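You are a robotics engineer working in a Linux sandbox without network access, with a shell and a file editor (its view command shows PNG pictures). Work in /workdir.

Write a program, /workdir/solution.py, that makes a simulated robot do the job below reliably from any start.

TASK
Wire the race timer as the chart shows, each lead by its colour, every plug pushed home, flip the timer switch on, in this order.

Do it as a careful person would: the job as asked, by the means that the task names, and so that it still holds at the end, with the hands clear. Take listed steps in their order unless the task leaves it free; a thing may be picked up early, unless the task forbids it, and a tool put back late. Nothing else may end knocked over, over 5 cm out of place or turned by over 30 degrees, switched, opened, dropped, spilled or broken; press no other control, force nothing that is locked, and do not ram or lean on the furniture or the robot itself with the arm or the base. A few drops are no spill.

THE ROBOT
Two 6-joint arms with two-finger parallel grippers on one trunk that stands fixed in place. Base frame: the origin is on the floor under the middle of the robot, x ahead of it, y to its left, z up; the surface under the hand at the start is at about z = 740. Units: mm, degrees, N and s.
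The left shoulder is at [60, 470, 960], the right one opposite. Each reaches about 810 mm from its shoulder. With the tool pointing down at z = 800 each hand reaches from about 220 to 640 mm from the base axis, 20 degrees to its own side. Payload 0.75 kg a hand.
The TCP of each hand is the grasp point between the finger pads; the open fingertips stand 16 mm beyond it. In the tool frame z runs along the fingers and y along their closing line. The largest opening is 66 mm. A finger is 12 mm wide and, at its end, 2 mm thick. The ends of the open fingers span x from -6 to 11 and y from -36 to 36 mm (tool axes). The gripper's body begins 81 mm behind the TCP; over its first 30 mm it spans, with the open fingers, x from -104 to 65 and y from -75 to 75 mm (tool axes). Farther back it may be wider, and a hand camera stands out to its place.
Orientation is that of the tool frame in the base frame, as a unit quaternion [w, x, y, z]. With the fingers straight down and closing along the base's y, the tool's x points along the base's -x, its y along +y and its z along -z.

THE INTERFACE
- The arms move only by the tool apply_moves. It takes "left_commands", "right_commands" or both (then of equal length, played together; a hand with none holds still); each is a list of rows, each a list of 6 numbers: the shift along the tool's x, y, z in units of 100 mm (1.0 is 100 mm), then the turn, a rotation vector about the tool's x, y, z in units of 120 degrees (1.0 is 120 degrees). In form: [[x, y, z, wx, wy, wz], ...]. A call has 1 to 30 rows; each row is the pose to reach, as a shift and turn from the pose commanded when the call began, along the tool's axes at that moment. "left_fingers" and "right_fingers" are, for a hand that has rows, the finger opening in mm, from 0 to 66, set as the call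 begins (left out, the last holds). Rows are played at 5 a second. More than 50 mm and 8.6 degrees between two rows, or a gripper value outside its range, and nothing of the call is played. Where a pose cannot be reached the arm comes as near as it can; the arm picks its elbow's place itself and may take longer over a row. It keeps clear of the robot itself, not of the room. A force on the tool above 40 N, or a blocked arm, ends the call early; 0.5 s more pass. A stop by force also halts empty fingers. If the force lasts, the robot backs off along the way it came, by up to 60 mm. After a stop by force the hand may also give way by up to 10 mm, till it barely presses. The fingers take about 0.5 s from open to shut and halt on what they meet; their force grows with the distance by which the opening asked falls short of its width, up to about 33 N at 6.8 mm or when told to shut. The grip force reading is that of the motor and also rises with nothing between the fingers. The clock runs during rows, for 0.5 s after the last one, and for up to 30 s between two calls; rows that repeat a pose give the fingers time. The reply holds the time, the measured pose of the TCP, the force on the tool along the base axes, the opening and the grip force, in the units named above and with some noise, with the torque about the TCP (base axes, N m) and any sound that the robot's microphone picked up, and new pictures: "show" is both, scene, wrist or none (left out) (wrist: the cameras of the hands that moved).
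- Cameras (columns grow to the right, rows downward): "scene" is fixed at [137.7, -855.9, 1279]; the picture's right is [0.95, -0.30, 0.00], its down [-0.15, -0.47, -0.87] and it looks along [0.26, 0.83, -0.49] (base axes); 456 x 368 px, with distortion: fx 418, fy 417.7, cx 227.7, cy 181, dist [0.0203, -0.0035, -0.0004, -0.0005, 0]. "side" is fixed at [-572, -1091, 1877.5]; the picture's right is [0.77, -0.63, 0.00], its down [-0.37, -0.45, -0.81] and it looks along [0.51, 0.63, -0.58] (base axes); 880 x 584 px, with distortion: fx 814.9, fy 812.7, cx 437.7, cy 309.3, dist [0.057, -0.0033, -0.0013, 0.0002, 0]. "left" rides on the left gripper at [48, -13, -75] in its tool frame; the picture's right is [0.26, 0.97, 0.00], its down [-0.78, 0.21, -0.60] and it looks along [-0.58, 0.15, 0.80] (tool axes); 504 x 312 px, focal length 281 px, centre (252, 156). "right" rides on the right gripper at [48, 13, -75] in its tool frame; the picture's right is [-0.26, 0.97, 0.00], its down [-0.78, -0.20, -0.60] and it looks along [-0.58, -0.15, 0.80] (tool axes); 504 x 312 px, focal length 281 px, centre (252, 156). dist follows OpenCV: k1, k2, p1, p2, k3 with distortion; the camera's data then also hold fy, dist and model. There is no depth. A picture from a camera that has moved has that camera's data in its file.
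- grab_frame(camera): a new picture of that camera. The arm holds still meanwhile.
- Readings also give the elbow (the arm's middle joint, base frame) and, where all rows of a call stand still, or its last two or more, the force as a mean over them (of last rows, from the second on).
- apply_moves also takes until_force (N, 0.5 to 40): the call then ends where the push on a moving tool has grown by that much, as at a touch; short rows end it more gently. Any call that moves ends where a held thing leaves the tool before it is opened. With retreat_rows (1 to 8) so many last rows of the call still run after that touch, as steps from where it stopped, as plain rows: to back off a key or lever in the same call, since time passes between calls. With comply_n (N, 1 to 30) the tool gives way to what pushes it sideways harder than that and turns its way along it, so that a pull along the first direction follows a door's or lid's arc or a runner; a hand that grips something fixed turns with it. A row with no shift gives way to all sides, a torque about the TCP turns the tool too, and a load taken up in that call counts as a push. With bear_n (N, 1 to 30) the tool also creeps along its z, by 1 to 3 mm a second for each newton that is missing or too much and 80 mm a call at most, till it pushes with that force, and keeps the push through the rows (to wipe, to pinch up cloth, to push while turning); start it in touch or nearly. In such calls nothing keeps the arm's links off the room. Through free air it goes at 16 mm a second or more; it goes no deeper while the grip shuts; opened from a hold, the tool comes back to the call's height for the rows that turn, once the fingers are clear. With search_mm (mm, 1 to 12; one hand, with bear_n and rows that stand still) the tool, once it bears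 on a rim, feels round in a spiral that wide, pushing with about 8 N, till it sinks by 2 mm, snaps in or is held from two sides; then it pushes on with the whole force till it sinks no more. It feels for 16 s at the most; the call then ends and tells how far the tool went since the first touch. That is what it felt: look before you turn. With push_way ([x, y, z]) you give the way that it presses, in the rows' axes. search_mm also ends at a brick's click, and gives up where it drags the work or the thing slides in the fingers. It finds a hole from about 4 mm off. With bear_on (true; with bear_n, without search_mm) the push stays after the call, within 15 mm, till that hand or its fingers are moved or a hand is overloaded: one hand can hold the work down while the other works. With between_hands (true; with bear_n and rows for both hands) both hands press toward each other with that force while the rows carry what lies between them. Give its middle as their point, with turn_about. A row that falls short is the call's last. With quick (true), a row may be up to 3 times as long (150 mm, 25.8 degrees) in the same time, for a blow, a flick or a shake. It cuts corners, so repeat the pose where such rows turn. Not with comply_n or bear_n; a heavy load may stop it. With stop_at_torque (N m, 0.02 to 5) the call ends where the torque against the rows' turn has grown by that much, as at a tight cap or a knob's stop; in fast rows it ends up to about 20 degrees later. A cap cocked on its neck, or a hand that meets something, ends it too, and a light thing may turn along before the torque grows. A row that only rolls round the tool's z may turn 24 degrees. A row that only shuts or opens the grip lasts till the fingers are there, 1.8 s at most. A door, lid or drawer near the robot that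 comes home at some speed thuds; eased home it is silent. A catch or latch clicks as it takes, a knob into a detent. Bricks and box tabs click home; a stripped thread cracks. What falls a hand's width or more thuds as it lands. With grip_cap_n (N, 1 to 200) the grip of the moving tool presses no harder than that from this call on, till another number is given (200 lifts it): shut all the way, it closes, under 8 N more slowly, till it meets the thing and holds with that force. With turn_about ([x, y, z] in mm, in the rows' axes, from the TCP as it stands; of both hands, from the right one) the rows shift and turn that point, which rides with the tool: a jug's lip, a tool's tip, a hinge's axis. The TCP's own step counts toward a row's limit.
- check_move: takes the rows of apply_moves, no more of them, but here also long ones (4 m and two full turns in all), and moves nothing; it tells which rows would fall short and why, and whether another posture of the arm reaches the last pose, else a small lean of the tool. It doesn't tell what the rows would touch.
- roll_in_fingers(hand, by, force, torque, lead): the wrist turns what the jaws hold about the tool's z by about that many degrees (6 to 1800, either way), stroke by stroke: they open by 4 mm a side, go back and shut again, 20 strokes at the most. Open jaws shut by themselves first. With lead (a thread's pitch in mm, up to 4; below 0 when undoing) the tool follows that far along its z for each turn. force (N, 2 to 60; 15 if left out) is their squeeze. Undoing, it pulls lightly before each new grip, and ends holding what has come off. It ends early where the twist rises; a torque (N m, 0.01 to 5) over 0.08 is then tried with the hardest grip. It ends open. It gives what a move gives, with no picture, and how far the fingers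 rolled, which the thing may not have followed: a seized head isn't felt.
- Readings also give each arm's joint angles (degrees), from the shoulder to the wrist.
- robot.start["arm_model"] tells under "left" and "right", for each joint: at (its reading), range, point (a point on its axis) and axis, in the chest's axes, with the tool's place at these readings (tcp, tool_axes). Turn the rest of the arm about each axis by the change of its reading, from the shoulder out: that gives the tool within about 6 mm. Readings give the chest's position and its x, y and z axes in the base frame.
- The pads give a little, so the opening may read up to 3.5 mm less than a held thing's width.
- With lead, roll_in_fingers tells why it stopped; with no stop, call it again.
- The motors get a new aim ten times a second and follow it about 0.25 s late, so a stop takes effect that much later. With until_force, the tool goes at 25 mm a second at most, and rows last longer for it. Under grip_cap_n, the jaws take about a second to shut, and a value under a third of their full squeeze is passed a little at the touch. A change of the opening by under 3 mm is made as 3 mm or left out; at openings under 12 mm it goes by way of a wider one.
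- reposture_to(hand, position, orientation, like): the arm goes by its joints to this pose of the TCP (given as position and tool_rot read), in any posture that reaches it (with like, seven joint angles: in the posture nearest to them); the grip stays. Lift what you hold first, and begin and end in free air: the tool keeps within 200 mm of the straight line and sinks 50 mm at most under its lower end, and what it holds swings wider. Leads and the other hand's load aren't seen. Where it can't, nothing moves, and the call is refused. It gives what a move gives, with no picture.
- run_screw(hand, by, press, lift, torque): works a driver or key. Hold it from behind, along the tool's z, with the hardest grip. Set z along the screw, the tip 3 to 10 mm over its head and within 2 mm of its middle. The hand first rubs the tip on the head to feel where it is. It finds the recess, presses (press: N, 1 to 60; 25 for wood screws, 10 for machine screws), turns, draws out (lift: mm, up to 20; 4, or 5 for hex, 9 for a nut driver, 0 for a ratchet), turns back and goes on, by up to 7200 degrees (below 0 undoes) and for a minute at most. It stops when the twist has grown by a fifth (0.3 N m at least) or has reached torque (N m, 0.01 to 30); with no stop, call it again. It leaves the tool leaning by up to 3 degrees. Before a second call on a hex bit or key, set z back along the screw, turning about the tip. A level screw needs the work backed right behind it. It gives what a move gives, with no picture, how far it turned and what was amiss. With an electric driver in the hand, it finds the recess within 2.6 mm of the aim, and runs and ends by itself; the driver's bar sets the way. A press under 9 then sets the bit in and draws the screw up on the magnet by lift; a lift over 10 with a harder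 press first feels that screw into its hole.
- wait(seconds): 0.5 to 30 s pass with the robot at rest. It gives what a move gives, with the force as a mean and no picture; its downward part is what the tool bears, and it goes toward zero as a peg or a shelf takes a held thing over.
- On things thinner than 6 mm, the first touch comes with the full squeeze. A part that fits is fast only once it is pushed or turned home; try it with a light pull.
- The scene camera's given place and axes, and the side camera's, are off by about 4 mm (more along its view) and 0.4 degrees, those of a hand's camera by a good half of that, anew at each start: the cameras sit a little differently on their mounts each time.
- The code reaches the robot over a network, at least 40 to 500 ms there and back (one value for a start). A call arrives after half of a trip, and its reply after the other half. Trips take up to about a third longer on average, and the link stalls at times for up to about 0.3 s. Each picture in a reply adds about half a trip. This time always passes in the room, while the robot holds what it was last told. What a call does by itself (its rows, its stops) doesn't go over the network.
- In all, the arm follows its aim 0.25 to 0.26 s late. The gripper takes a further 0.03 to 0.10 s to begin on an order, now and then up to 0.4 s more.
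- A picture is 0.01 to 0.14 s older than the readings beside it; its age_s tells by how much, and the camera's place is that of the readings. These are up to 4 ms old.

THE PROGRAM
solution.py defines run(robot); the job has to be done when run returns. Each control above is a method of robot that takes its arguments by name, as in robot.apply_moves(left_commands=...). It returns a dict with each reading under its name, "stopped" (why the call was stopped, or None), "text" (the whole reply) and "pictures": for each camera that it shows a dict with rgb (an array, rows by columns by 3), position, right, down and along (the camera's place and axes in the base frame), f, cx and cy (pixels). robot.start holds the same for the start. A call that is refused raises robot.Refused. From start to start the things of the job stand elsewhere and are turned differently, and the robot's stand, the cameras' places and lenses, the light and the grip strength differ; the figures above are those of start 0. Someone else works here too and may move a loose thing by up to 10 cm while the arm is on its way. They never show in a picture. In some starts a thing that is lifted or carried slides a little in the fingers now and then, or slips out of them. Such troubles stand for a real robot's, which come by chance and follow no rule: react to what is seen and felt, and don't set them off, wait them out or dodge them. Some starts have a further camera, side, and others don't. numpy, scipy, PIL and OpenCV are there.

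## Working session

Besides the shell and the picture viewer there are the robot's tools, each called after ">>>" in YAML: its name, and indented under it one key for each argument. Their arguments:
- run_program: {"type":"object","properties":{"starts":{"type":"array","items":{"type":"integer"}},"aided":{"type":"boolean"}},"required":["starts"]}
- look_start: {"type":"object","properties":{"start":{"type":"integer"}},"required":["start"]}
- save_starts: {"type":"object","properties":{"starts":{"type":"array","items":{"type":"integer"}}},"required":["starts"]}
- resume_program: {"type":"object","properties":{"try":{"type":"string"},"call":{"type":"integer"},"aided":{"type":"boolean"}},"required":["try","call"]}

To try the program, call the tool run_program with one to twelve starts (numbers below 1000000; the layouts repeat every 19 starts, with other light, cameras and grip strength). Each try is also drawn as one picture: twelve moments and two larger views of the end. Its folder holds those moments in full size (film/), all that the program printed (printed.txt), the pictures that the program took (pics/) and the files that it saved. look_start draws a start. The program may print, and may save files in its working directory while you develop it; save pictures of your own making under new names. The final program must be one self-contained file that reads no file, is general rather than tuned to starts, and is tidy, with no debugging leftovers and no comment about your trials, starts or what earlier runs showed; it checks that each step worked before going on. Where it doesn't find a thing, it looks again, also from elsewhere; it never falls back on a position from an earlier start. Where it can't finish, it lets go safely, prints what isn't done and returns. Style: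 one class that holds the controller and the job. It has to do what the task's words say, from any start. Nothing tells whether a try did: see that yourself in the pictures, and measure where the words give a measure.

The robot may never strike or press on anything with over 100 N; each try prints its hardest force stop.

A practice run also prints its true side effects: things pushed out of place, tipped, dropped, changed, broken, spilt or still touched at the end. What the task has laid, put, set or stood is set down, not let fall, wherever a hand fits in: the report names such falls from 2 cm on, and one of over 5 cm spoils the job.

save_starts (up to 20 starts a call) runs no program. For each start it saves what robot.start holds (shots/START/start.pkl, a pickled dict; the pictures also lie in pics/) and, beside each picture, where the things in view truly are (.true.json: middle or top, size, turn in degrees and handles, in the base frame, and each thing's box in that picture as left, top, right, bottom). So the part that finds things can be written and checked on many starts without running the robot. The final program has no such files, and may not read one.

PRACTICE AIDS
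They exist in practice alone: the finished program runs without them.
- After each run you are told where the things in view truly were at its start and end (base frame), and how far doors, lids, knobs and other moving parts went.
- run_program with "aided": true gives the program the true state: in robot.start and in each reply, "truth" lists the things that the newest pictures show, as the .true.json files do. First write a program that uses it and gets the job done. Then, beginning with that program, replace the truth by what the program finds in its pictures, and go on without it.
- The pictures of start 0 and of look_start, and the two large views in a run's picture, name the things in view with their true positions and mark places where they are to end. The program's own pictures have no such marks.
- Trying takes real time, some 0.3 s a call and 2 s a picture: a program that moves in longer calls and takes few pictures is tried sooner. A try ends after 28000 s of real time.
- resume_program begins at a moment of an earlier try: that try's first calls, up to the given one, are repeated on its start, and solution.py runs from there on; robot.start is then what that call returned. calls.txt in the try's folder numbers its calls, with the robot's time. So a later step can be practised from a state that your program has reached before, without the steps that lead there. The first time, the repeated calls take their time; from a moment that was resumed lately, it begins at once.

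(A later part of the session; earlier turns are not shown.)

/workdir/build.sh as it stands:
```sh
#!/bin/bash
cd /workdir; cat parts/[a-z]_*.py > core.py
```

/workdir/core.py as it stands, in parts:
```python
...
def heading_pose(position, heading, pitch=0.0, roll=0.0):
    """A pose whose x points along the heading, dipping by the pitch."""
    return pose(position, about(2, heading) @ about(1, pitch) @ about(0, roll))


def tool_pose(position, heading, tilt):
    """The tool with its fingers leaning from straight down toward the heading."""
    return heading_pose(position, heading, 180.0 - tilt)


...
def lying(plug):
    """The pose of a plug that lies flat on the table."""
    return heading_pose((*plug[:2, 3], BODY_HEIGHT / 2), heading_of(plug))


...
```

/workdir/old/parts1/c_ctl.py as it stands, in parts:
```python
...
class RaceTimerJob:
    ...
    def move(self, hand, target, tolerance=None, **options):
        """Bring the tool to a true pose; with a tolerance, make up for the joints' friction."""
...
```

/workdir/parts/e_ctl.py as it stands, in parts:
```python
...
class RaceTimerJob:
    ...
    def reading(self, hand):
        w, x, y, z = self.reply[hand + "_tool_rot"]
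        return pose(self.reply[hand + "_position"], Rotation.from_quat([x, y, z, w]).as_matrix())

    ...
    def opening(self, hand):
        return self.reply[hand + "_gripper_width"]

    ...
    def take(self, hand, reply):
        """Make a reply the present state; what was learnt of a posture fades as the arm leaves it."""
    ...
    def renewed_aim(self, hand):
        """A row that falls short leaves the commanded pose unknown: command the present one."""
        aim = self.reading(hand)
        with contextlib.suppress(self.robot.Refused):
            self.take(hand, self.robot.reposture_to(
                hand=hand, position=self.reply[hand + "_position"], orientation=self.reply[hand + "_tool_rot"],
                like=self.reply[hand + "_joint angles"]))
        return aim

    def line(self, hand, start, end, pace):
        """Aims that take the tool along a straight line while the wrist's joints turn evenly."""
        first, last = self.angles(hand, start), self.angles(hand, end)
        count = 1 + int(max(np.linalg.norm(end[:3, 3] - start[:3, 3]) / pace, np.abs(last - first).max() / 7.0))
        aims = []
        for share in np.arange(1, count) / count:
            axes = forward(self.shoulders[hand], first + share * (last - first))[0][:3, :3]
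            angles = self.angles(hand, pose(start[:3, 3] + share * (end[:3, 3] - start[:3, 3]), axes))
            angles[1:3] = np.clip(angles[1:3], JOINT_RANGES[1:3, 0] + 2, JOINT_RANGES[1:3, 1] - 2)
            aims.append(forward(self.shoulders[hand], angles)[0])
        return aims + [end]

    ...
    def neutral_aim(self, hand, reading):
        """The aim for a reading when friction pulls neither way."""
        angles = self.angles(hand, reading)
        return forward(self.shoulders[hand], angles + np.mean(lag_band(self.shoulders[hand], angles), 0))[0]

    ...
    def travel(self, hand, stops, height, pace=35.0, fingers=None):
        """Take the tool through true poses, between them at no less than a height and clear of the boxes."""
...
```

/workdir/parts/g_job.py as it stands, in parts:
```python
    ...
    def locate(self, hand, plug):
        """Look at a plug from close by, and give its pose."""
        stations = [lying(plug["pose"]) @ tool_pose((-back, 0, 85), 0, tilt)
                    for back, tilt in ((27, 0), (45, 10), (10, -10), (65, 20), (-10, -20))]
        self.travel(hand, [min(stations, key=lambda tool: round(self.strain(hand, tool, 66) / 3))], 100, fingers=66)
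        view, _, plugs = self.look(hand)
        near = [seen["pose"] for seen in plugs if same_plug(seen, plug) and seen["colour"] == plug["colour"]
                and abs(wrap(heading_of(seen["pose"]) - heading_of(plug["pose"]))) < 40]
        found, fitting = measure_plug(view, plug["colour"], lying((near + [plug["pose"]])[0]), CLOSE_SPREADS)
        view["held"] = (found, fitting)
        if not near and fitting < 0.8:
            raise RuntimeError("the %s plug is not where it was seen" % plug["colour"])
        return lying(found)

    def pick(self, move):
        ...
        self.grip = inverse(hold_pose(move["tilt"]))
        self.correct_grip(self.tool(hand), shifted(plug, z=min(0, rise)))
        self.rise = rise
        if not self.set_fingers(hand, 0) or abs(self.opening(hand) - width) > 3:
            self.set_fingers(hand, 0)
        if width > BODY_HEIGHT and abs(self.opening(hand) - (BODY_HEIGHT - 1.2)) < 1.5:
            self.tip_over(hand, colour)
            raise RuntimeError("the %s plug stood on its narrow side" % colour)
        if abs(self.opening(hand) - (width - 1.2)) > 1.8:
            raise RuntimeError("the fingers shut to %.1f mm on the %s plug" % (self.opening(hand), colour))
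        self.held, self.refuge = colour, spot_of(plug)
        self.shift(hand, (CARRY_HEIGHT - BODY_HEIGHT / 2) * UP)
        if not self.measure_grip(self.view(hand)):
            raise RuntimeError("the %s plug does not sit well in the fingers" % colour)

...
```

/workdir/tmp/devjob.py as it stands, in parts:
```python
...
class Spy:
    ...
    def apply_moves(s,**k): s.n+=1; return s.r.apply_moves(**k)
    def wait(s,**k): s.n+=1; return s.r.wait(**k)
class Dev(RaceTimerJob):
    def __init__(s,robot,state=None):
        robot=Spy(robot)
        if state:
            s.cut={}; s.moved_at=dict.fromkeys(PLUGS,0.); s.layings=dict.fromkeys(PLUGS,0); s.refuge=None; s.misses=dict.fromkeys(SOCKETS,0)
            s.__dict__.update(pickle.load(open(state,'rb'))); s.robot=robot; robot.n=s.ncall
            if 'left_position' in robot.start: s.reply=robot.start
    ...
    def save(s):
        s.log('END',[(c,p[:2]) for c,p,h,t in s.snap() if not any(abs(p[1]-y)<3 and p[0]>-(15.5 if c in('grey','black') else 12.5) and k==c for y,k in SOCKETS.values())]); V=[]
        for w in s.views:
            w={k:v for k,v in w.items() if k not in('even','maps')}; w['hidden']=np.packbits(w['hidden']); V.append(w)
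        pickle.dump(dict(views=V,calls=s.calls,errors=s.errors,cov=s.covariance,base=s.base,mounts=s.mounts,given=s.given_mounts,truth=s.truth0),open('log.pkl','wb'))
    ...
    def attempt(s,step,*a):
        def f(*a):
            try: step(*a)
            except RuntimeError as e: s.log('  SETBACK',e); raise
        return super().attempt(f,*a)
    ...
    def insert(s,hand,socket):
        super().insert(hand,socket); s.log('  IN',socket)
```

```bash
cd /workdir; cat parts/c_plug.py parts/d_cord.py
```

```text
# ---------------------------------------------------------------- finding the plugs

# A plug's frame lies in the middle of its body, x toward its tip and z up.
BODY_LENGTH, BODY_HEIGHT, BODY_RADIUS, SLEEVE_LENGTH = 26.0, 13.0, 2.0, 10.0
# Width of the body and length of the pin of each lead's plugs.
PLUGS = {"yellow": (13.0, 14.0), "red": (13.0, 14.0), "blue": (13.0, 14.0),
         "black": (13.0, 10.0), "grey": (18.0, 9.0)}
VIVID = ("red", "blue", "yellow")
# How far a plug may be from where it is expected: when spotted, under the hand, in the fingers, in a socket.
LYING_SPREADS = np.array([3.0, 3.0, 1.0, 4.0, 4.0, 8.0])
CLOSE_SPREADS = np.array([4.0, 3.5, 0.3, 3.0, 3.0, 4.0])
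HELD_SPREADS = np.array([3.5, 0.5, 0.8, 0.5, 2.0, 0.5])
SEATED_SPREADS = np.array([4.0, 0.8, 0.4, 2.0, 2.0, 2.0])
# The part of the table where leads are looked for.
MAP_LOW, MAP_HIGH = np.array([-280, -596]), np.array([280, 596])


def body_half(colour):
    return np.array([BODY_LENGTH, PLUGS[colour][0], BODY_HEIGHT]) / 2


def tip_of(colour):
    return np.array([BODY_LENGTH / 2 + PLUGS[colour][1], 0, 0])


def lying(plug):
    """The pose of a plug that lies flat on the table."""
    return heading_pose((*plug[:2, 3], BODY_HEIGHT / 2), heading_of(plug))


def hold_pose(tilt, lean=0):
    """The tool in the frame of a plug that it holds, the fingertips level with the plug's underside."""
    tool = tool_pose((0, 0, 0), 0, tilt)
    corner = (0.15 * tilt - 6.7, 0, -BODY_HEIGHT / 2) - place(tool, (TIP_REAR, 0, TIP_DEPTH))
    return heading_pose((0, 0, 10 * abs(math.sin(math.radians(lean)))), 0, 0, lean) @ shifted(tool, *corner)


def plug_at(colour, tip):
    """The pose of a plug that points into the boxes, by the place of its tip."""
    return pose(tip - tip_of(colour))


def home_pose(socket):
    return plug_at(SOCKETS[socket][1], socket_place(socket) + (PLUGS[SOCKETS[socket][1]][1], 0, 0))


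def plug_edges(colour, eye):
    """Points on the edges of a plug's body and sleeve that an eye in its frame sees."""
    half = body_half(colour)
    points, tangents, weights = block_edges(-half, half, BODY_RADIUS, eye, 1.0)
    weights = np.where(weights < 1, 0.3, 1.0)
    side = np.array([0, eye[2], -eye[1]]) / np.hypot(eye[1], eye[2])
    back = np.tile(np.linspace(1.5, SLEEVE_LENGTH - 1, 6), 2)[:, None]
    sleeve = (-half[0] - back) * (1, 0, 0) + side * (3.7 - 0.12 * back) * np.repeat([[1], [-1]], 6, 0)
    seen = ~behind_block(sleeve, eye, -half, half)
    sleeve_reach = np.array([[-half[0] - SLEEVE_LENGTH - 15, -3.9, -3.9], [-half[0] - 0.2, 3.9, 3.9]])
    clear = ~behind_block(points, eye, *sleeve_reach)
    return (np.vstack([points[clear], sleeve[seen]]),
            np.vstack([tangents[clear], np.tile((1.0, 0, 0), (seen.sum(), 1))]),
            np.r_[weights[clear], np.full(seen.sum(), 0.4)])


def search_plug(view, colour, expected, spreads):
    """The shift of a plug, in its own axes, that lays its edges best on the picture's."""
    camera = inverse(expected) @ view["pose"]
    points, tangents, weights = plug_edges(colour, camera[:3, 3])
    weights = weights * np.where(tangents[:, 0] == 1, 1, 2)
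    normals = edge_normals(view, points, tangents, camera)[1]
    ranges = [0.8 * np.arange(-int(3 * spread), int(3 * spread) + 1) for spread in spreads]
    shifts = np.reshape(np.meshgrid(*ranges), (3, -1)).T
    pixels = project(view, points + shifts[:, None], camera)
    soft = cv2.GaussianBlur(view["even"], (0, 0), 0.8)
    contrast = np.linalg.norm(sample(soft, pixels + 1.7 * normals) - sample(soft, pixels - 1.7 * normals), axis=2)
    clearness = np.where(in_sight(view, pixels), ramp(contrast, 2, 30) ** 0.5, 0.3) @ weights / weights.sum()
    return shifts[np.argmax(clearness - 0.008 * ((shifts / spreads) ** 2).sum(1))]


def fit_plug(view, colour, expected, spreads, shift=(0, 0, 0)):
    """A plug's pose by its edges, and the share of its outline that fits.

    A glossy side mirrors the table, so that the body looks narrower than it is: its width is fitted too.
    """
    def marks(values, points):
        swell = np.outer(np.clip(points[:, 1] / 5, -1, 1) * (abs(points[:, 0]) < BODY_LENGTH / 2 - 1), (0, values[6], 0))
        return place(expected @ nudge(np.eye(4), values), points + swell)

    step = np.r_[shift, np.zeros(4)]
    for reach in (4, 3, 2, 2):
        plug = expected @ nudge(np.eye(4), step)
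        points, tangents, weights = plug_edges(colour, place(inverse(plug), view["pose"][:3, 3]))
        pixels, normals = edge_normals(view, marks(step, points), tangents @ plug[:3, :3].T)
        seen = in_sight(view, pixels)
        points, pixels, normals, weights = points[seen], pixels[seen], normals[seen], weights[seen]
        found, contrast = find_edges(view, pixels, normals, reach)
        step, _, errors = robust_fit(lambda values: ((project(view, marks(values, points)) - found) * normals).sum(1),
                                     0.6 * weights * np.minimum(1, contrast / 8), 0.3 * reach,
                                     step, np.diag(np.r_[spreads, 0.4] ** -2))
    outline = weights == 1
    fitting = ((np.abs(errors) < 1.0) & (contrast > 0))[outline].sum() / max(20, outline.sum())
    return expected @ nudge(np.eye(4), step), fitting


def measure_plug(view, colour, expected, spreads):
    """Search for a plug near where it is expected, then fit it."""
    return fit_plug(view, colour, expected, spreads, search_plug(view, colour, expected, spreads[:3]))


def table_map(view, blocks):
    """The table in a view, in cells of 1 mm; blocks hide what is behind them.

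    Gives the place of the first cell, which cells are seen, how much each looks like each lead,
    and the edges at the height of a plug's middle and top. Gives None if no table is seen.
    """
    cells = np.stack(np.meshgrid(*map(np.arange, MAP_LOW, MAP_HIGH, (4, 4)), [0.0], indexing="ij"), -1)[:, :, 0]
    cells, eye = cells + (1.5, 1.5, BODY_HEIGHT / 2), view["pose"][:3, 3]
    seen = in_sight(view, project(view, cells)) & ((cells - eye) @ view["pose"][:3, 2] > 20)
    seen &= np.linalg.norm(cells - eye, axis=2) < min(2 * eye[2], 450)
    for low, high in blocks:
        seen[seen] = ~behind_block(cells[seen], eye, low - 3, high + 3)
    if seen.sum() < 50:
        return None
    window = ndimage.find_objects(np.uint8(seen))[0]
    cells, seen = cells[window], seen[window]

    def grow(image, how=cv2.INTER_LINEAR):
        return cv2.resize(np.float32(image), None, fx=4, fy=4, interpolation=how)

    picture = cv2.GaussianBlur(np.log(view["rgb"] + np.float32(12)), (0, 0), 130 / eye[2])
    levels = [cv2.remap(picture, grow(project(view, cells + (0, 0, rise))), None, cv2.INTER_LINEAR)
              for rise in (0, BODY_HEIGHT / 2 - 0.6)]
    small, bare = cv2.resize(levels[0], None, fx=0.25, fy=0.25, interpolation=cv2.INTER_AREA), seen
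    for spread in (10, 6, 4, 3):
        weight = np.float32(bare + 1e-4 * seen)
        table = cv2.GaussianBlur(small * weight[..., None], (0, 0), spread)
        table /= cv2.GaussianBlur(weight, (0, 0), spread)[..., None] + 1e-9
        bare = seen & ((small - table).min(2) > -0.06)
    red, green, blue = cv2.split(levels[0] - grow(table))
    dark = -(red + green + blue) / 3
    neutral = ramp(np.maximum(abs(blue - red), abs(red - green)), 0.3, 0.2)
    likeness = {"red": ramp(red - np.maximum(green, blue), 0.2, 0.5),
                "blue": ramp(blue - red, 0.3, 0.55),
                "yellow": ramp(green - blue, 0.25, 0.55) * ramp(red - green, -0.15, -0.05),
                "black": ramp(dark, 0.45, 0.8) * neutral,
                "grey": ramp(dark + 3 * (blue - red), 0.1, 0.3) * ramp(dark, 1.1, 0.85) * neutral}
    vivid = np.max([likeness["red"], likeness["blue"], likeness["yellow"], ramp(dark, 0.9, 1.1)], 0)
    rimmed = cv2.morphologyEx(likeness["black"], cv2.MORPH_CLOSE, cv2.getStructuringElement(cv2.MORPH_ELLIPSE, (13, 13)))
    likeness["black"] = rimmed * ramp(dark, 0.05, 0.2)
    likeness["grey"] *= 1 - cv2.dilate(vivid, np.ones((5, 5), np.uint8))
    seen = grow(seen, cv2.INTER_NEAREST)
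    return {"corner": cells[0, 0, :2] - 1.5, "seen": seen,
            "likeness": {colour: values * seen for colour, values in likeness.items()},
            "edges": np.vstack([edge_maps(level - cv2.GaussianBlur(level, (0, 0), 4), seen, 0.008, 0.04, 0.8)
                                for level in levels])}


def plug_pattern(colour):
    """Marks of a plug seen from above, as rows of x, y, weight, and the map that shows the mark.

    Maps 0 and 12 show edges along the plug at the height of its middle and top, 18 those across it, 24 its colour.
    """
    length, width = body_half(colour)[:2] - 0.6
    groups = ((0.30, 12, np.linspace(-10, 10, 6), (-width, width)),
              (0.20, 18, (-length, length), np.linspace(2.5 - width, width - 2.5, 4)),
              (0.12, 0, (-16, -19, -22), (-3.2, 3.2)), (0.12, 0, (-26, -29, -32, -35), (-2.2, 2.2)),
              (0.13, 24, (-9, -3, 3, 9), (2 - width, width - 2)), (0.13, 24, (-17, -21, -25, -29, -33), (0,)),
              (-0.12, 24, (30, 34, 38), (0,)), (-0.12, 24, (-30, -24, 19), (-11, 11)))
    return np.array([(x, y, weight / len(xs) / len(ys), kind) for weight, kind, xs, ys in groups for x in xs for y in ys])


def spot_plugs(table, colour, count):
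    """The poses on the table's map that look most like a plug, each with its score."""
    likeness = table["likeness"][colour]
    cells = 2 * np.argwhere(cv2.blur(likeness, (13, 13))[::2, ::2] > 0.45)
    maps = np.pad(np.vstack([table["edges"], likeness[None]]), ((0, 0), (40, 40), (40, 40)))
    pattern, headings, scores = plug_pattern(colour), np.arange(0, 360, 7.5), []
    for heading in headings:
        rows, columns = 40 + np.round(about(2, heading)[:2, :2] @ pattern[:, :2].T).astype(int)
        kinds = pattern[:, 3].astype(int)
        kinds = np.where(kinds < 24, kinds // 12 * 12 + (kinds - round(heading / 15)) % 12, 24)
        scores.append(maps[kinds, cells[:, :1] + rows, cells[:, 1:] + columns] @ pattern[:, 2])
    headings, scores, spots = headings[np.argmax(scores, 0)], np.max(scores, 0, initial=0), []
    while len(spots) < count and scores.max(initial=0) > 0.6:
        best = scores.argmax()
        spots.append((heading_pose(np.r_[table["corner"] + cells[best], BODY_HEIGHT / 2], headings[best]), scores[best]))
        scores[np.linalg.norm(cells - cells[best], axis=1) < 20] = 0
    return spots


def find_plugs(view, table):
    """The loose plugs in a view, the clearest first, each with its colour, pose and the crowding round it."""
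    found, kept = [], []
    for colour in PLUGS:
        for plug, score in spot_plugs(table, colour, 4):
            plug, fitting = fit_plug(view, colour, plug, LYING_SPREADS)
            found.append({"colour": colour, "pose": plug,
                          "quality": (2 * score + fitting) / 3 - 0.15 * (not wholly_seen(table, plug))})
    for plug in sorted(found, key=lambda plug: -plug["quality"]):
        if plug["quality"] > 0.6 and not any(same_plug(plug, other) for other in kept):
            unclear = (plug["colour"], "grey", "black" if plug["colour"] == "grey" else None)
            others = np.max([values for colour, values in table["likeness"].items() if colour not in unclear], 0)
            reach = PLUGS[plug["colour"]][0] / 2 + 8
            plug["crowding"] = on_map(table, others, plug["pose"], np.arange(-14, 9), np.arange(-reach, reach)).sum() / 40
            kept.append(plug)
    return kept


def on_map(table, image, plug, xs, ys):
    """A map's values on a grid that is given in a plug's frame; zero off the map."""
    grid = place(plug, np.reshape(np.meshgrid(xs, ys, [0]), (3, -1)).T)[:, :2] - table["corner"]
    return ndimage.map_coordinates(image, grid.T, order=0)


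def wholly_seen(table, plug):
    return on_map(table, table["seen"], plug, (-28, 0, 22), (-6, 6)).all()


def same_plug(one, other):
    gap = np.linalg.norm((one["pose"] - other["pose"])[:2, 3])
    return gap < (32 if one["colour"] == other["colour"] else 13)


def unmoved(one, other):
    return np.linalg.norm((one - other)[:2, 3]) < 10 and abs(wrap(heading_of(one) - heading_of(other))) < 20


# ---------------------------------------------------------------- how the cords lie

# A spot is a plug's x, y and heading. A cord is a row of points from one plug's middle to the other's.
CORD_POINTS = 21
# How far apart the plugs of a straight lead are, and how far its loop reaches once it is plugged in.
LENGTHS = {"yellow": 399.0, "red": 428.0, "blue": 428.0, "black": 273.0, "grey": 273.0}
LOOP_REACH = {"yellow": 165.0, "red": 165.0, "blue": 165.0, "black": 138.0, "grey": 138.0}
# The leads in the order of wiring. Each has the socket to be filled first, the hand on whose side
# its other end trails meanwhile, and where its first plug should set out from: x, least and most y.
APPROACHES = {"blue": ("timer lane 2", "right", -140, -70, -20), "red": ("finish lane 1", "left", -185, -80, 80),
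              "grey": ("screen", "left", -195, -60, 80), "black": ("timer power", "left", -145, 60, 110),
              "yellow": ("timer gate", "left", -180, -50, 60)}
# A lead is in the way of what comes nearer to it than this.
NEAR = 36.0
TABLE_LOW, TABLE_HIGH = np.array([-276.0, -600.0]), np.array([315.0, 600.0])
# The heights of a plug's middle while it is carried over the loops, and the most while its lead hangs from it.
CARRY_HEIGHT, HOIST_HEIGHT = 65.0, 465.0
# How far behind a held plug its stiff cord bends down.
OVERHANG = 45.0
# How far back and how high a plug is on its way down to a lane, in lengths of its lead.
DESCENT = np.array([(0.9, 0.95), (0.72, 0.83), (0.47, 0.65), (0.25, 0.45), (0.09, 0.27)])


def toward(heading):
    return np.stack([np.cos(np.radians(heading)), np.sin(np.radians(heading))], -1)


def bearing(vectors):
    return np.degrees(np.arctan2(vectors[..., 1], vectors[..., 0]))


def excess(values, allowed, scale):
    """A cost that is zero up to what is allowed, and one at a scale beyond that."""
    return np.maximum(0, (values - allowed) / scale) ** 2


def cheapest(moves):
    return min(moves, key=lambda move: move["cost"], default=None)


def spot_of(plug):
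    return np.r_[plug[:2, 3], heading_of(plug)]


def spot_pose(spots, height=BODY_HEIGHT / 2):
    return heading_pose(np.multiply(spots, (1, 1, 0)) + (0, 0, height), np.asarray(spots)[..., 2])


def end_spots(cord):
    """The spots of the plugs at the start and at the end of a cord."""
    return np.c_[cord[[0, -1]], bearing(cord[[0, -1]] - cord[[1, -2]])]


def resample(path, count, length=np.inf):
    """So many evenly spaced points along a path, or along its first length."""
    arc = np.r_[0, np.cumsum(np.linalg.norm(np.diff(path, axis=0), axis=1) + 1e-6)]
    return np.transpose([np.interp(np.linspace(0, min(length, arc[-1]), count), arc, values) for values in path.T])


def curved_cord(one, other, length):
    """The smooth curve of about the cord's length that joins the rear ends of plugs at two spots."""
    share, handles = np.linspace(0, 1, 43)[:, None], np.linspace(0.2, 2.5, 47)[:, None, None] * length
    curves = ((1 - share) ** 2 * ((1 + 2 * share) * one[:2] - share * handles * toward(one[2]))
              + share ** 2 * ((3 - 2 * share) * other[:2] - (1 - share) * handles * toward(other[2])))
    lengths = np.linalg.norm(np.diff(curves, axis=1), axis=2).sum(1)
    return resample(curves[np.argmin(abs(lengths - length) + 0.007 * abs(handles.ravel() - length))], CORD_POINTS)


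def straight_cord(spots, length):
    """The cords that trail straight behind plugs at spots."""
    return spots[..., None, :2] - np.linspace(0, length, CORD_POINTS)[:, None] * toward(spots[..., None, 2])


def winding(cord):
    """Through how many degrees a cord bends in all."""
    return abs(wrap(np.diff(bearing(np.diff(cord, axis=0))))).sum()


def distance_from(points, cords):
    """For each point of the cords, how far it is from the nearest of the points."""
    return KDTree(points).query(cords)[0]


def loop_depth(colour, points):
    """How deep points lie within the loop that a lead makes once it is plugged in; below zero outside it."""
    low, high = sorted(y for y, wanted in SOCKETS.values() if wanted == colour)
    radius = min((high - low) / 2, 120)
    beyond = radius + np.stack([-points[..., 0] - LOOP_REACH[colour],
                                np.maximum(low - points[..., 1], points[..., 1] - high)], -1)
    return radius - np.linalg.norm(np.maximum(beyond, 0), axis=-1) - np.minimum(beyond.max(-1), 0)


def table_room(points):
    """How far points are from the table's edges and from what stands on it."""
    gaps = [np.linalg.norm(np.maximum(0, np.maximum(low - points, points - high)), axis=-1)
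            for low, high in OBSTACLES[..., :2]]
    return np.min(gaps + [np.minimum(points - TABLE_LOW, TABLE_HIGH - points).min(-1)], 0)


def all_lanes(colour):
    """The spots behind which a lead has room to lie straight, and its cords there."""
    spots = np.array(list(itertools.product(range(-195, 240, 25), range(-550, 551, 20), range(-120, 121, 10))), float)
    cords = straight_cord(spots, LENGTHS[colour])
    roomy = table_room(cords).min(1) > 45
    return spots[roomy], cords[roomy]


def unreadiness(colour, cords):
    """The cost of drawing a lead to its first socket, by the plug at the start of each of the cords."""
    _, hand, x, least, most = APPROACHES[colour]
    near, far = cords[..., 0, :], cords[..., -1, :]
    return (excess(abs(near[..., 0] - x), 15, 20) + excess(abs(far[..., 0] - x), 25, 50)
            + excess(abs(near[..., 1] - (least + most) / 2), (most - least) / 2, 25)
            + excess(SIDE[hand] * (near[..., 1] - far[..., 1]), -0.75 * LENGTHS[colour], 30))


def way_out(spot):
    """Where a plug is once it is drawn back from the boxes."""
    return np.r_[spot[0] if abs(spot[1]) > 420 else min(spot[0], -85), spot[1:]]


def plugging_path(start, socket):
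    """The spots that take a plug before a socket; from far off it draws its lead along in front of the loops."""
    out, before = way_out(start), np.array([-92, SOCKETS[socket][0], 0])
    first, hand = APPROACHES[SOCKETS[socket][1]][:2]
    if socket == first and SIDE[hand] * (out[1] - before[1]) > 80:
        return np.array([out, (out[0], before[1] + 25 * SIDE[hand], -60 * SIDE[hand]), before])
    return np.array([out, (out + before) / 2, before])


def retreat_spot(colour):
    """Where a lead's first plug can be put down from before its socket, without pushing the cord back."""
    socket, hand, x = APPROACHES[colour][:3]
    return np.array([x, SOCKETS[socket][0] - 35 * SIDE[hand], -75 * SIDE[hand]])


def drawn_cord(cord, socket):
    """About how a cord lies once the plug at its start is drawn into a socket."""
    path = np.vstack([home_pose(socket)[:2, 3], (-92, SOCKETS[socket][0]), cord[CORD_POINTS // 3:]])
    return resample(path, CORD_POINTS, LENGTHS[SOCKETS[socket][1]])


def room_needed(colour, cord, sockets):
    """Points on the table that a lead passes or covers while it goes from lying so into the sockets."""
    grid = np.array(list(itertools.product(range(-200, 0, 15), range(-330, 300, 15))), float)
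    points = [resample(cord, 40)]
    for socket in sockets:
        points += [resample(plugging_path(end_spots(cord)[0], socket)[:, :2], 20), grid[loop_depth(colour, grid) > 0]]
        cord = drawn_cord(cord, socket)[::-1]
        points += [cord] * (socket != sockets[-1])
    return np.vstack(points)


def hoist_height(colour):
    return min(LENGTHS[colour] + 100, HOIST_HEIGHT)


def laying_arc(colour, lane):
    """The places through which a plug comes down on a lane, so that its hanging lead settles straight behind it."""
    backs, heights = LENGTHS[colour] * DESCENT.T
    return np.c_[lane[:2] - np.outer(np.r_[backs[0], backs], toward(lane[2])), np.r_[hoist_height(colour), heights]]


def breaks_in(table, colour):
    """The places on the table's map at which the picture of a vivid lead is cut by something that lies on it."""
    pieces, count = ndimage.label(table["likeness"][colour] > 0.5, np.ones((3, 3)))
    reached = sum((ndimage.distance_transform_edt(pieces != piece) < 22 for piece in range(1, count + 1)
                   if (pieces == piece).sum() > 30), np.zeros(pieces.shape))
    return table["corner"] + np.argwhere((reached > 1) & (table["seen"] > 0))
```

```bash
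cd /workdir; python - <<'E'
p='tmp/devjob.py'; s=open(p).read()
s=s.replace("    def wait(s,**k): s.n+=1; return s.r.wait(**k)\n","    def wait(s,**k): s.n+=1; return s.r.wait(**k)\n    def reposture_to(s,**k):\n        s.n+=1\n        try: r=s.r.reposture_to(**k)\n        except s.Refused as e: print('REFUSED',e); raise\n        print('REPOSTURE',r['text'][:1500]); return r\n")
open(p,'w').write(s)
E
cat tmp/stub.py; cat > solution.py <<'E'
import sys; sys.path.insert(0,'/workdir/tmp')
from devjob import *
def run(robot):
    j=Dev(robot,'/workdir/runs/029_start94/s2.pkl'); j.talk=True
    j.attempt(j.pick,j.move)
    j.save()
E
```

```text
import sys; sys.path.insert(0,'/workdir/tmp')
from devjob import *
def run(robot):
    j=Dev(robot)
    try: j.do_job()
    finally: j.save()
```

>>> resume_program:
  try: "029_start94"
  call: 78
  aided: true

```text
start 94: the program ran to its end; ended at 153 s after 17 calls; force stops 0; side effects: none; picture: runs/030_start94/film.png
truly, at the start (base frame, mm): red lead middle [352.0, 278.0, 743.0]; red plug middle [300.0, 484.0, 746.0], turned 9.0 degrees; red plug middle [409.0, 72.0, 746.0], turned -165.0 degrees; black lead middle [302.0, -123.0, 745.0]; black plug middle [243.0, 1.0, 746.0], turned 20.0 degrees; black plug middle [385.0, -229.0, 747.0], turned -134.0 degrees; grey lead middle [322.0, 291.0, 745.0]; grey plug middle [346.0, 424.0, 747.0], turned -14.0 degrees; grey plug middle [307.0, 155.0, 746.0], turned 175.0 degrees; blue lead middle [331.0, -195.0, 743.0]; blue plug middle [287.0, 14.0, 746.0], turned 12.0 degrees; blue plug middle [377.0, -404.0, 746.0], turned -165.0 degrees; yellow lead middle [428.0, 81.0, 743.0]; yellow plug middle [437.0, 280.0, 746.0], turned -2.0 degrees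; yellow plug middle [420.0, -118.0, 746.0], turned 178.0 degrees; timer switch middle [528.0, -12.0, 816.0], slid to 0.0 (shut 0.0, open 15.0)
truly, at the end (base frame, mm): red lead middle [352.0, 278.0, 743.0]; red plug middle [300.0, 484.0, 746.0], turned 9.0 degrees; red plug middle [409.0, 72.0, 746.0], turned -165.0 degrees; black lead middle [302.0, -123.0, 745.0]; black plug middle [243.0, 1.0, 746.0], turned 20.0 degrees; black plug middle [385.0, -229.0, 747.0], turned -134.0 degrees; grey lead middle [322.0, 291.0, 745.0]; grey plug middle [346.0, 424.0, 747.0], turned -14.0 degrees; grey plug middle [307.0, 155.0, 746.0], turned 175.0 degrees; blue lead middle [331.0, -195.0, 743.0]; blue plug middle [287.0, 14.0, 746.0], turned 12.0 degrees; blue plug middle [377.0, -404.0, 746.0], turned -165.0 degrees; yellow lead middle [491.0, 553.0, 743.0]; yellow plug middle [689.0, 558.0, 747.0], turned -91.0 degrees; yellow plug middle [295.0, 566.0, 746.0], turned 81.0 degrees; timer switch middle [528.0, -12.0, 816.0], slid to 0.0 (shut 0.0, open 15.0)
truly, parts that move: timer switch slides from 0 (shut) to 15 (open) mm: 0 at the start, 0 to 0 on the way, 0 at the end
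REPOSTURE clock: 133.5
left_position: [253.1, -13.0, 837.6]
left_tool_rot: [0.002, 0.807, -0.59, -0.015]
left_force: [-0.2, -1.2, 1.9]
left_ft_torque: [0.01, 0.0, -0.04]
left_gripper_width: 65.9
left_grip_force: 0.0
left_joint angles: [67.8, 41.8, 0.0, 69.0, 1.1, 70.5, 175.1]
left_elbow: [152.0, 243.9, 1143.9]
right_position: [288.1, -398.6, 966.8]
right_tool_rot: [0.091, 0.005, 0.996, 0.015]
right_force: [1.5, 0.5, 0.0]
right_ft_torque: [-0.02, 0.04, 0.01]
right_gripper_width: 65.9
right_grip_force: 0.1
right_joint angles: [18.8, -26.9, 0.0, 134.6, -1.9, 62.0, 20.1]
right_elbow: [-18.0, -497.1, 1254.3]
chest position: [0.1, -0.1, 960.0]
chest axes: [[1.0, 0.0, 0.0], [0.0, 1.0, 0.0], [0.0, 0.0, 1.0]]
REPOSTURE clock: 135.1
left_position: [251.4, -12.8, 825.9]
left_tool_rot: [0.003, 0.809, -0.587, -0.023]
left_force: [0.4, -0.3, 0.8]
left_ft_torque: [-0.03, 0.03, 0.01]
left_gripper_width: 65.9
left_grip_force: 0.0
left_joint angles: [67.8, 43.1, 0.0, 69.0, 1.7, 69.9, 175.1]
left_elbow: [153.9, 239.9, 1139.0]
right_position: [288.1, -398.6, 966.8]
right_tool_rot: [0.091, 0.005, 0.996, 0.015]
right_force: [1.4, -0.2, -0.1]
right_ft_torque: [-0.03, -0.01, 0.03]
right_gripper_width: 65.9
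right_grip_force: 0.1
right_joint angles: [18.8, -26.9, 0.0, 134.6, -1.9, 62.0, 20.1]
right_elbow: [-18.0, -497.1, 1254.3]
chest position: [0.1, -0.1, 960.0]
chest axes: [[1.0, 0.0, 0.0], [0.0, 1.0, 0.0], [0.0, 0.0, 1.0]]
REPOSTURE clock: 136.8
left_position: [250.7, -13.0, 820.7]
left_tool_rot: [0.003, 0.809, -0.587, -0.024]
left_force: [-0.4, -0.6, 1.7]
left_ft_torque: [-0.01, 0.02, 0.0]
left_gripper_width: 65.9
left_grip_force: 0.1
left_joint angles: [67.8, 43.6, 0.0, 69.1, 1.9, 69.4, 175.1]
left_elbow: [154.8, 238.0, 1136.1]
right_position: [288.1, -398.6, 966.8]
right_tool_rot: [0.091, 0.005, 0.996, 0.015]
right_force: [0.9, 0.5, 0.4]
right_ft_torque: [0.01, -0.02, -0.01]
right_gripper_width: 65.9
right_grip_force: 0.0
right_joint angles: [18.8, -27.0, 0.0, 134.6, -1.9, 62.0, 20.1]
right_elbow: [-18.0, -497.1, 1254.3]
chest position: [0.1, -0.1, 960.0]
chest axes: [[1.0, 0.0, 0.0], [0.0, 1.0, 0.0], [0.0, 0.0, 1.0]]
Setback: the fingers shut to 13.7 mm on the black plug
```

```bash
cd /workdir; export OMP_NUM_THREADS=1 OPENBLAS_NUM_THREADS=1; cat runs/030_start94/trace.txt | cut -c1-220; cat tmp/t15.py; grep -h -A1 "lean -\?1[08]" runs/02[6-9]*/trace.txt | grep -v '^--' | cut -c1-150 | head -60
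```

```text
[126 #78 v-1]   pick black left t 8 lean 18 -> [155. 470.   0.]  cost 12.5 q 0.98 crowd 0.0 [-235.9  -35. ] 111
[133 #79 v-1]   SHORT rm can: row 29 (row 29: joint 6 at its end (1 is at the shoulder); short by 9.0 mm and 2.0 [-224.7  -50.2   99. ]
[134 #81 v-1]   SHORT rm can: row 1 (row 1: joint 6 at its end (1 is at the shoulder); short by 9.0 mm and 2.0 d [-226.4  -50.6   87.7]
[136 #83 v-1]   SHORT rm can: row 1 (row 1: joint 6 at its end (1 is at the shoulder); short by 7.0 mm and 2.0 d [-226.6  -50.5   81.8]
[137 #84 v-1]   #84 136.8 l aim-read [ 0.7 -0.8  3.4] true [-227.3  -49.7   78.3] F [-0.4, -0.6, 1.7] w 65.9 
[141 #86 v0]   #86 140.7 l aim-read [-0.3 -2.3  3.9] true [-232.8  -29.    28.5] F [-0.3, 0.4, 2.2] w 28.9 
[144 #88 v1]   #88 144.3 l aim-read [-0.1 -3.4  1. ] true [-231.8  -33.6   19.6] F [-0.3, 3.1, 7.6] w 28.9 
[145 #89 v1]   #89 145.4 l aim-read [ 0.3 -1.1  2.8] true [-231.6  -33.4   19.6] F [2.1, -3.1, 8.8] w 28.5 
[147 #90 v1]   #90 146.8 l aim-read [ 0.3 -1.3  2.8] true [-231.6  -33.3   19.6] F [0.1, 0.5, 5.7] w 13.7 
[147 #90 v1]   SETBACK the fingers shut to 13.7 mm on the black plug
[148 #91 v1]   #91 147.8 l aim-read [ 0.5 -1.   2.8] true [-231.6  -33.3   19.6] F [0.8, -0.1, 5.9] w 13.7 
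[149 #92 v1]   #92 148.8 l aim-read [ 0.5 -1.   2.8] true [-231.6  -33.3   19.6] F [-0.9, 1.3, 6.2] w 13.7 
[151 #93 v1]   #93 150.6 l aim-read [ 0.3 -0.8  2.8] true [-231.4  -33.5   19.6] F [1.8, -3.2, -0.1] w 27.7 
[152 #94 v1]   #94 152.4 l aim-read [ 4.3 -6.9 20.5] true [-232.5  -29.2   81.6] F [-0.3, -1.5, -2.8] w 27.7 
[152 #95 v1] END [('red', array([-180.,  449.])), ('red', array([-71.,  37.])), ('black', array([-237.,  -34.])), ('black', array([ -95., -264.])), ('grey', array([-134.,  389.])), ('grey', array([-173.,  120.])), ('blue
# views of several runs: RUN:i,j,k ...
from f import *
ims=[]
for a in sys.argv[1:]:
    run,idx=a.split(':'); D=pickle.load(open(f'../runs/{run}/log.pkl','rb'))
    for i in map(int,idx.split(',')):
        v=D['views'][i]; im=(255*(v['rgb']/255.)**.7).astype(np.uint8)[::-1,::-1].copy(); cv2.putText(im,f"{run[-2:]} v{i} {v['tag']} {v['hand']} t{v['clock']:.0f}",(2,14),0,.5,(0,255,0)); ims.append(im)
sheet(ims,3)
[519 #270 v68]   pick red left t 20 lean 10 ->  timer lane 1 cost 3.5 q 0.96 crowd 1.9 [-223.5   47. ] 101
[538 #279 v71]   held w 12.0 fit 1.00 0.92 0.77 rise -0.7 Fz 9 grip [-0.1 -1.6  0.6] truth (array([-223.,   50.,   64.]), 13.0, 90)
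[203 #117 v33]   pick black left t 8 lean -18 -> [-120.  110.  -90.]  cost 10.4 q 0.97 crowd 0.0 [-150.5  -35.4] 72
[221 #126 v36]   held w 12.0 fit 1.00 1.00 0.47 rise 3.5 Fz 2 grip [ 3.3 -5.6 -0.7] truth (array([-148.,  -39.,   66.]), -18.0, 90)
[160 #83 v27]   pick black left t 14 lean 10 -> [180. 550.  40.]  cost 11.5 q 0.99 crowd 0.0 [-230.8  -33.4] 97
[183 #92 v30]   held w 11.9 fit 1.00 0.75 0.91 rise 1.8 Fz 7 grip [ 1.8 -4.   0.2] truth (array([-227.,  -34.,   63.]), 7.0, 90)
[222 #115 v32]   pick yellow right t 14 lean 18 -> [ 180. -530.    0.]  cost 19.8 q 0.99 crowd 0.1 [ -27.4 -319.9] -89
[244 #125 v35]   held w 11.9 fit 1.00 1.00 0.91 rise -0.6 Fz 11 grip [-0.2 -3.4  0.7] truth (array([ -29., -324.,   66.]), -179.0, 92)
[160 #80 v26]   pick blue right t 28 lean -10 -> [-170.  -30.  110.]  cost 10.1 q 0.99 crowd 0.0 [-31.2  14.4] 76
[184 #90 v29]   held w 12.2 fit 1.00 0.97 0.90 rise -0.3 Fz 8 grip [-0.2 -1.9  0.3] truth (array([-31.,  15.,  60.]), -15.0, 89)
[627 #307 v74]   pick red left t 14 lean 10 ->  timer lane 1 cost 2.2 q 0.97 crowd 0.0 [-212.8   49.7] 98
[647 #316 v77]   held w 12.2 fit 1.00 0.89 0.68 rise 0.7 Fz 8 grip [ 2.  -2.8  0.7] truth (array([-212.,   50.,   67.]), 9.0, 90)
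[563 #304 v78]   pick red left t 20 lean 10 ->  timer lane 1 cost 1.3 q 0.96 crowd 0.0 [-190.9   57.3] 95
[580 #313 v81]   held w 12.1 fit 0.95 0.86 0.95 rise -1.2 Fz 8 grip [-0.7 -1.8  0.8] truth (array([-191.,   59.,   66.]), 6.0, 90)
[665 #361 v88]   pick grey right t 14 lean -10 ->  screen cost 2.0 q 0.80 crowd 0.0 [-190.2  -47.1] -93
[686 #371 v91]   held w 17.2 fit 0.92 0.85 0.76 rise 0.0 Fz 8 grip [ 0.2 -1.7  0.2] truth (array([-189.,  -45.,   66.]), 178.0, 87)
[780 #416 v99]   pick black right t 20 lean -10 -> [-170.   70.   80.]  cost 8.9 q 1.00 crowd 0.0 [-238.3 -414.2] -91
[797 #425 v102]   held w 12.1 fit 1.00 0.76 0.86 rise -3.3 Fz 3 grip [ 2.  -1.5 -0.1] truth (array([-242., -413.,   67.]), 177.0, 91)
[512 #244 v63]   pick red right t 8 lean -10 ->  finish lane 1 cost 3.6 q 0.95 crowd 0.0 [-194.7   86.9] -98
[537 #254 v66]   held w 12.2 fit 0.91 0.95 0.76 rise -0.6 Fz 8 grip [-1.2 -2.1  0.9] truth (array([-192.,   84.,   63.]), 172.0, 90)
[667 #313 v81]   pick grey left t 14 lean 10 -> [-170.  -10.  -80.]  cost 5.6 q 0.87 crowd 0.0 [-36.5  47. ] -94
[681 #317 v82]   #317 680.6 l aim-read [0. 0. 0.] true [-18.2  55.6  81.1] F [-4.3, 4.2, 0.5] w 33.6 stopped in row 12 (left hand): the force on the t
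[695 #327 v84]   pick grey left t 8 lean -18 -> [-170.   10.  -80.]  cost 9.9 q 0.89 crowd 0.0 [-22.  316.8] 87
[717 #335 v86]   SETBACK the fingers shut to 0.0 mm on the grey plug
[732 #345 v88]   pick grey left t 8 lean 10 -> [-170.   10.  -80.]  cost 10.6 q 0.67 crowd 0.0 [-40.5  46.3] -105
[754 #354 v91]   held w 17.6 fit 0.82 0.86 0.59 rise 6.0 Fz 7 grip [-1.8 -7.2  0.3] truth (array([-32.,  45.,  64.]), 178.0, 90)
[81 #45 v20]   pick yellow left t 14 lean -18 -> [180. 550.   0.]  cost 14.9 q 0.99 crowd 0.1 [-24.4  87. ] 88
[103 #55 v23]   held w 12.0 fit 0.98 1.00 0.98 rise 1.4 Fz 9 grip [-3.2 -4.3 -0.4] truth (array([-25.,  88.,  62.]), -4.0, 90)
[300 #161 v42]   pick black left t 8 lean -10 -> [-120.  110.  -90.]  cost 7.0 q 1.00 crowd 0.0 [-128.4  -66.1] 78
[320 #170 v45]   held w 11.8 fit 1.00 1.00 0.82 rise 1.1 Fz 8 grip [ 2.4 -2.9  0.4] truth (array([-128.,  -65.,   65.]), -11.0, 90)
[606 #314 v77]   pick red left t 20 lean 10 ->  timer lane 1 cost 1.5 q 0.96 crowd 0.0 [-209.6   52.9] 97
[624 #323 v80]   held w 11.8 fit 1.00 0.91 0.77 rise 1.0 Fz 12 grip [ 0.9 -2.6  0.7] truth (array([-210.,   54.,   65.]), 9.0, 91)
[945 #479 v109]   pick yellow left t 20 lean 10 -> [-195.  -50.  -90.] timer gate cost 3.4 q 0.97 crowd 0.1 [-201.7  525. ] 172
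[968 #489 v112]   held w 11.8 fit 0.86 0.91 0.82 rise -0.6 Fz 9 grip [ 3.7 -1.5 -0.7] truth (array([-207.,  520.,   63.]), 82.0, 90)
[394 #226 v54]   pick red right t 14 lean -10 ->  finish lane 1 cost 2.9 q 1.00 crowd 0.0 [-191.8  -15.3] -101
[412 #235 v57]   held w 12.2 fit 1.00 0.95 0.68 rise 3.8 Fz 9 grip [ 3.  -5.7 -0.3] truth (array([-192.,  -18.,   63.]), 167.0, 90)
[306 #178 v42]   pick red right t 8 lean -10 ->  finish lane 1 cost 3.5 q 0.95 crowd 0.0 [-195.5   86.9] -98
[324 #187 v45]   held w 12.2 fit 0.91 0.92 0.76 rise 3.7 Fz 6 grip [ 3.8 -5.8 -0.5] truth (array([-194.,   85.,   63.]), 172.0, 91)
[508 #294 v63]   pick grey left t 14 lean 10 -> [-170.  -10.  -80.]  cost 5.6 q 0.92 crowd 0.0 [-37.4  45.8] -93
[527 #304 v66]   held w 17.4 fit 0.87 0.86 0.76 rise 2.5 Fz 8 grip [-0.5 -4.8 -0.2] truth (array([-36.,  46.,  64.]), 177.0, 89)
[797 #457 v91]   pick black left t 20 lean 10 ->  battery cost 1.3 q 0.97 crowd 0.0 [-166.6  263.3] 103
[814 #466 v94]   held w 12.2 fit 1.00 0.80 0.62 rise -1.7 Fz 5 grip [ 3.4 -1.8  0.2] truth (array([-167.,  262.,   65.]), 14.0, 90)
[183 #118 v33]   pick yellow left t 14 lean -18 -> [ -95.   50. -100.]  cost 23.1 q 1.00 crowd 0.1 [-44.9  99.5] 75
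[202 #127 v36]   held w 11.9 fit 0.95 1.00 0.82 rise 5.2 Fz 7 grip [ 1.5 -7.1 -0.6] truth (array([-43., 101.,  62.]), -15.0, 90)
[471 #283 v59]   pick red right t 14 lean -10 ->  finish lane 1 cost 2.9 q 0.99 crowd 0.0 [-192.   -15.3] -101
[490 #293 v62]   held w 11.9 fit 1.00 1.00 0.82 rise 0.6 Fz 8 grip [ 1.  -2.3 -0.1] truth (array([-194.,  -18.,   65.]), 166.0, 90)
[764 #441 v89]   pick black right t 14 lean -10 -> [-170.  110.   80.]  cost 8.4 q 0.99 crowd 0.0 [ -64.5 -511.4] -173
[785 #451 v92]   held w 11.9 fit 1.00 0.98 0.82 rise 0.3 Fz 15 grip [ 1.8 -2.2  0.1] truth (array([ -65., -505.,   60.]), 96.0, 91)
[324 #184 v46]   pick red left t 14 lean 10 ->  timer lane 1 cost 2.3 q 0.95 crowd 0.0 [-224.6   50.4] 103
[341 #193 v49]   held w 11.8 fit 0.90 0.89 0.98 rise 1.0 Fz 12 grip [ 0.3 -2.9  0.7] truth (array([-223.,   52.,   65.]), 14.0, 91)
[525 #296 v67]   pick black right t 20 lean -10 -> [-170.   70.   80.]  cost 8.9 q 1.00 crowd 0.0 [-240.3 -412.2] -91
[542 #305 v70]   held w 11.8 fit 0.77 0.95 0.74 rise -1.1 Fz 15 grip [ 3.2 -1.8 -0.5] truth (array([-242., -410.,   67.]), 178.0, 90)
[420 #245 v55]   pick red left t 14 lean 10 ->  timer lane 1 cost 1.8 q 0.95 crowd 0.0 [-219.5   52.5] 102
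[437 #254 v58]   held w 12.0 fit 1.00 0.94 0.95 rise 1.8 Fz 11 grip [ 0.8 -3.6  0.8] truth (array([-216.,   56.,   67.]), 13.0, 93)
[393 #182 v43]   pick black right t 14 lean -10 -> [  80. -530.  -10.]  cost 16.8 q 1.00 crowd 0.0 [-238.6 -446.6] -93
[414 #191 v46]   held w 12.1 fit 0.98 0.91 0.89 rise -2.2 Fz 8 grip [ 3.3 -1.6  0.5] truth (array([-242., -447.,   67.]), 177.0, 88)
[597 #279 v59]   pick red left t 14 lean 10 ->  timer lane 1 cost 1.8 q 0.97 crowd 0.0 [-210.5   53.5] 98
[618 #288 v62]   held w 12.1 fit 0.88 0.91 0.88 rise 0.2 Fz 10 grip [-1.7 -2.3  0.6] truth (array([-210.,   55.,   65.]), 9.0, 90)
[434 #243 v53]   pick red left t 20 lean 10 ->  timer lane 1 cost 1.5 q 0.97 crowd 0.1 [-203.6   57. ] 97
[451 #252 v56]   held w 11.9 fit 1.00 0.95 0.95 rise 1.2 Fz 13 grip [-0.2 -2.7  0.6] truth (array([-204.,   58.,   63.]), 9.0, 91)
```

```bash
cd /workdir/tmp; export OMP_NUM_THREADS=1 OPENBLAS_NUM_THREADS=1; python t15.py 030_start94:0,1; cat t32.py; sed -n 1,40p f.py
```

```text
from f import *
ims=[]
for a in sys.argv[1:]:
    run,idx=a.split(':'); D=load(run)
    for i in map(int,idx.split(',')):
        v=dict(D['views'][i]); P=v['held'][0]; name=min(SOCKETS,key=lambda n:abs(SOCKETS[n][0]-P[1,3]))
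        rgb=v['rgb'].copy(); edge=v['hidden']^ndimage.binary_erosion(v['hidden']); rgb[edge]=(0,255,255); v['rgb']=rgb
        im=draw(v,SOCKETS[name][1],P,z=2.2,h=75)[::-1,::-1].copy(); cv2.putText(im,f"{run[-2:]} v{i} {v['hand']} {name}",(2,14),0,.5,(0,255,0)); ims.append(im)
sheet(ims,4)
import sys; sys.path.insert(0,'/workdir')
from core import *; import pickle, time
from PIL import Image
np.set_printoptions(precision=1,suppress=True,linewidth=200)
def load(run):
    D=pickle.load(open(f'/workdir/runs/{run}/log.pkl','rb'))
    for v in D['views']:
        v['even']=cv2.GaussianBlur(16 * np.sqrt(v['rgb'].astype(np.float32) + 4), (0, 0), 0.7)
        v['hidden']=np.unpackbits(v['hidden'])[:312*504].reshape(312,504)>0
    if D['truth']:
        sw=[t for t in D['truth'] if 'switch' in t['name']][0]['centre']; D['O']=np.array([sw[0]-48,sw[1]+47,740])
    return D
def draw(v,colour,P,z=4,h=62):
    c=project(v,P[:3,3]); M=np.array([[z,0,-z*(c[0]-h)],[0,z,-z*(c[1]-h)]])
    im=cv2.warpAffine((255*(v['rgb']/255.)**.7).astype(np.uint8),M,(int(2*h*z),int(2*h*z)),flags=cv2.INTER_CUBIC)
    pts=plug_edges(colour,place(inverse(P),v['pose'][:3,3]))[0]
    for u in project(v,place(P,np.vstack([pts[::2],[(13+PLUGS[colour][1],0,0)]]))): cv2.circle(im,tuple(np.round(M@np.r_[u,1]).astype(int)),1,(255,0,255),-1)
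    return im
def sheet(ims,n,path='/workdir/tmp/z.png'):
    ims=list(ims)
    while len(ims)%n and len(ims)>n: ims.append(ims[0]*0)
    Image.fromarray(np.vstack([np.hstack(ims[i:i+n]) for i in range(0,len(ims),n)])).save(path)
COL={'red':(255,0,0),'blue':(0,80,255),'yellow':(255,220,0),'black':(255,0,255),'grey':(0,255,0)}
def boxes(v,cam=None):
    cam=v['pose'] if cam is None else cam
    im=(255*(v['rgb']/255.)**.7).astype(np.uint8); im[v['hidden']]//=2
    for u in project(v,np.vstack([box_edges(cam,4)[0]]+[socket_place(n) for n in SOCKETS]),cam):
        if abs(u).max()<1e3: cv2.circle(im,tuple(np.round(u).astype(int)),1,(255,0,255),-1)
    return im
```

View /workdir/tmp/z.png

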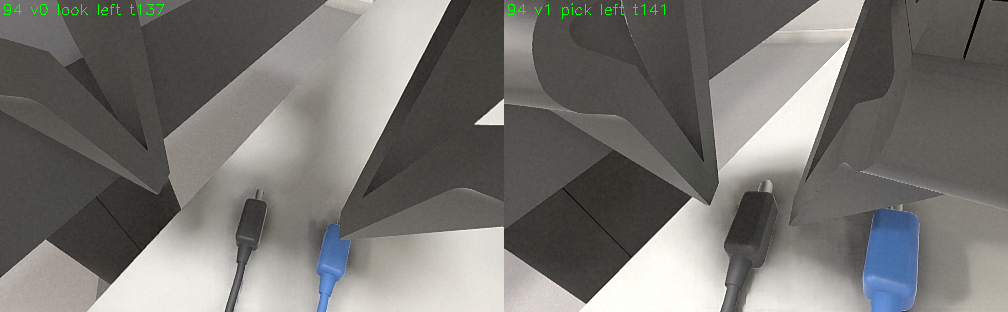

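```bash
cd /workdir; python - <<'E'
p='parts/g_job.py'; s=open(p).read()
a='''        stations = [lying(plug["pose"]) @ tool_pose((-back, 0, 85), 0, tilt)
                    for back, tilt in ((27, 0), (45, 10), (10, -10), (65, 20), (-10, -20))]
'''
b='''        stations = [lying(plug["pose"]) @ heading_pose((0, 0, 0), swing) @ tool_pose((-back, 0, 85), 0, tilt)
                    for swing in (0, -20, 20, -40, 40)
                    for back, tilt in ((27, 0), (45, 10), (10, -10), (65, 20), (-10, -20))]
'''
assert a in s; s=s.replace(a,b)
a='''        if abs(self.opening(hand) - (width - 1.2)) > 1.8:
'''
b='''        if not -3 < self.opening(hand) - width < 0.6 + 0.1 * abs(move["lean"]):
'''
assert a in s; s=s.replace(a,b)
open(p,'w').write(s)
p='parts/e_ctl.py'; s=open(p).read()
a=s[s.index('        """A row that falls short leaves'):s.index('    def line(self')]
b='''        """A row that falls short leaves the commanded pose unknown: command the one that holds the tool here."""
        aim = self.neutral_aim(hand, self.reading(hand))
        x, y, z, w = Rotation.from_matrix(aim[:3, :3]).as_quat().tolist()
        with contextlib.suppress(self.robot.Refused):
            self.take(hand, self.robot.reposture_to(hand=hand, position=aim[:3, 3].tolist(), orientation=[w, x, y, z],
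                                                    like=self.reply[hand + "_joint angles"]))
        return aim

'''
s=s.replace(a,b)
open(p,'w').write(s)
E
./build.sh; sed -i "s/print('REPOSTURE',r\['text'\]\[:1500\])/print('REPOSTURE',r[k['hand']+'_position'])/" tmp/devjob.py
cat > solution.py <<'E'
import sys; sys.path.insert(0,'/workdir/tmp')
from devjob import *
def run(robot):
    j=Dev(robot,'/workdir/runs/029_start94/s2.pkl'); j.talk=True
    plug=j.move['plug']; hand='left'
    j.travel(hand,[lying(plug["pose"]) @ tool_pose((-27, 0, 95), 0, 0)],100,fingers=66)
    j.talk=False
    j.attempt(j.advance,j.move)
    j.save()
E
```

```text
(no output)
```

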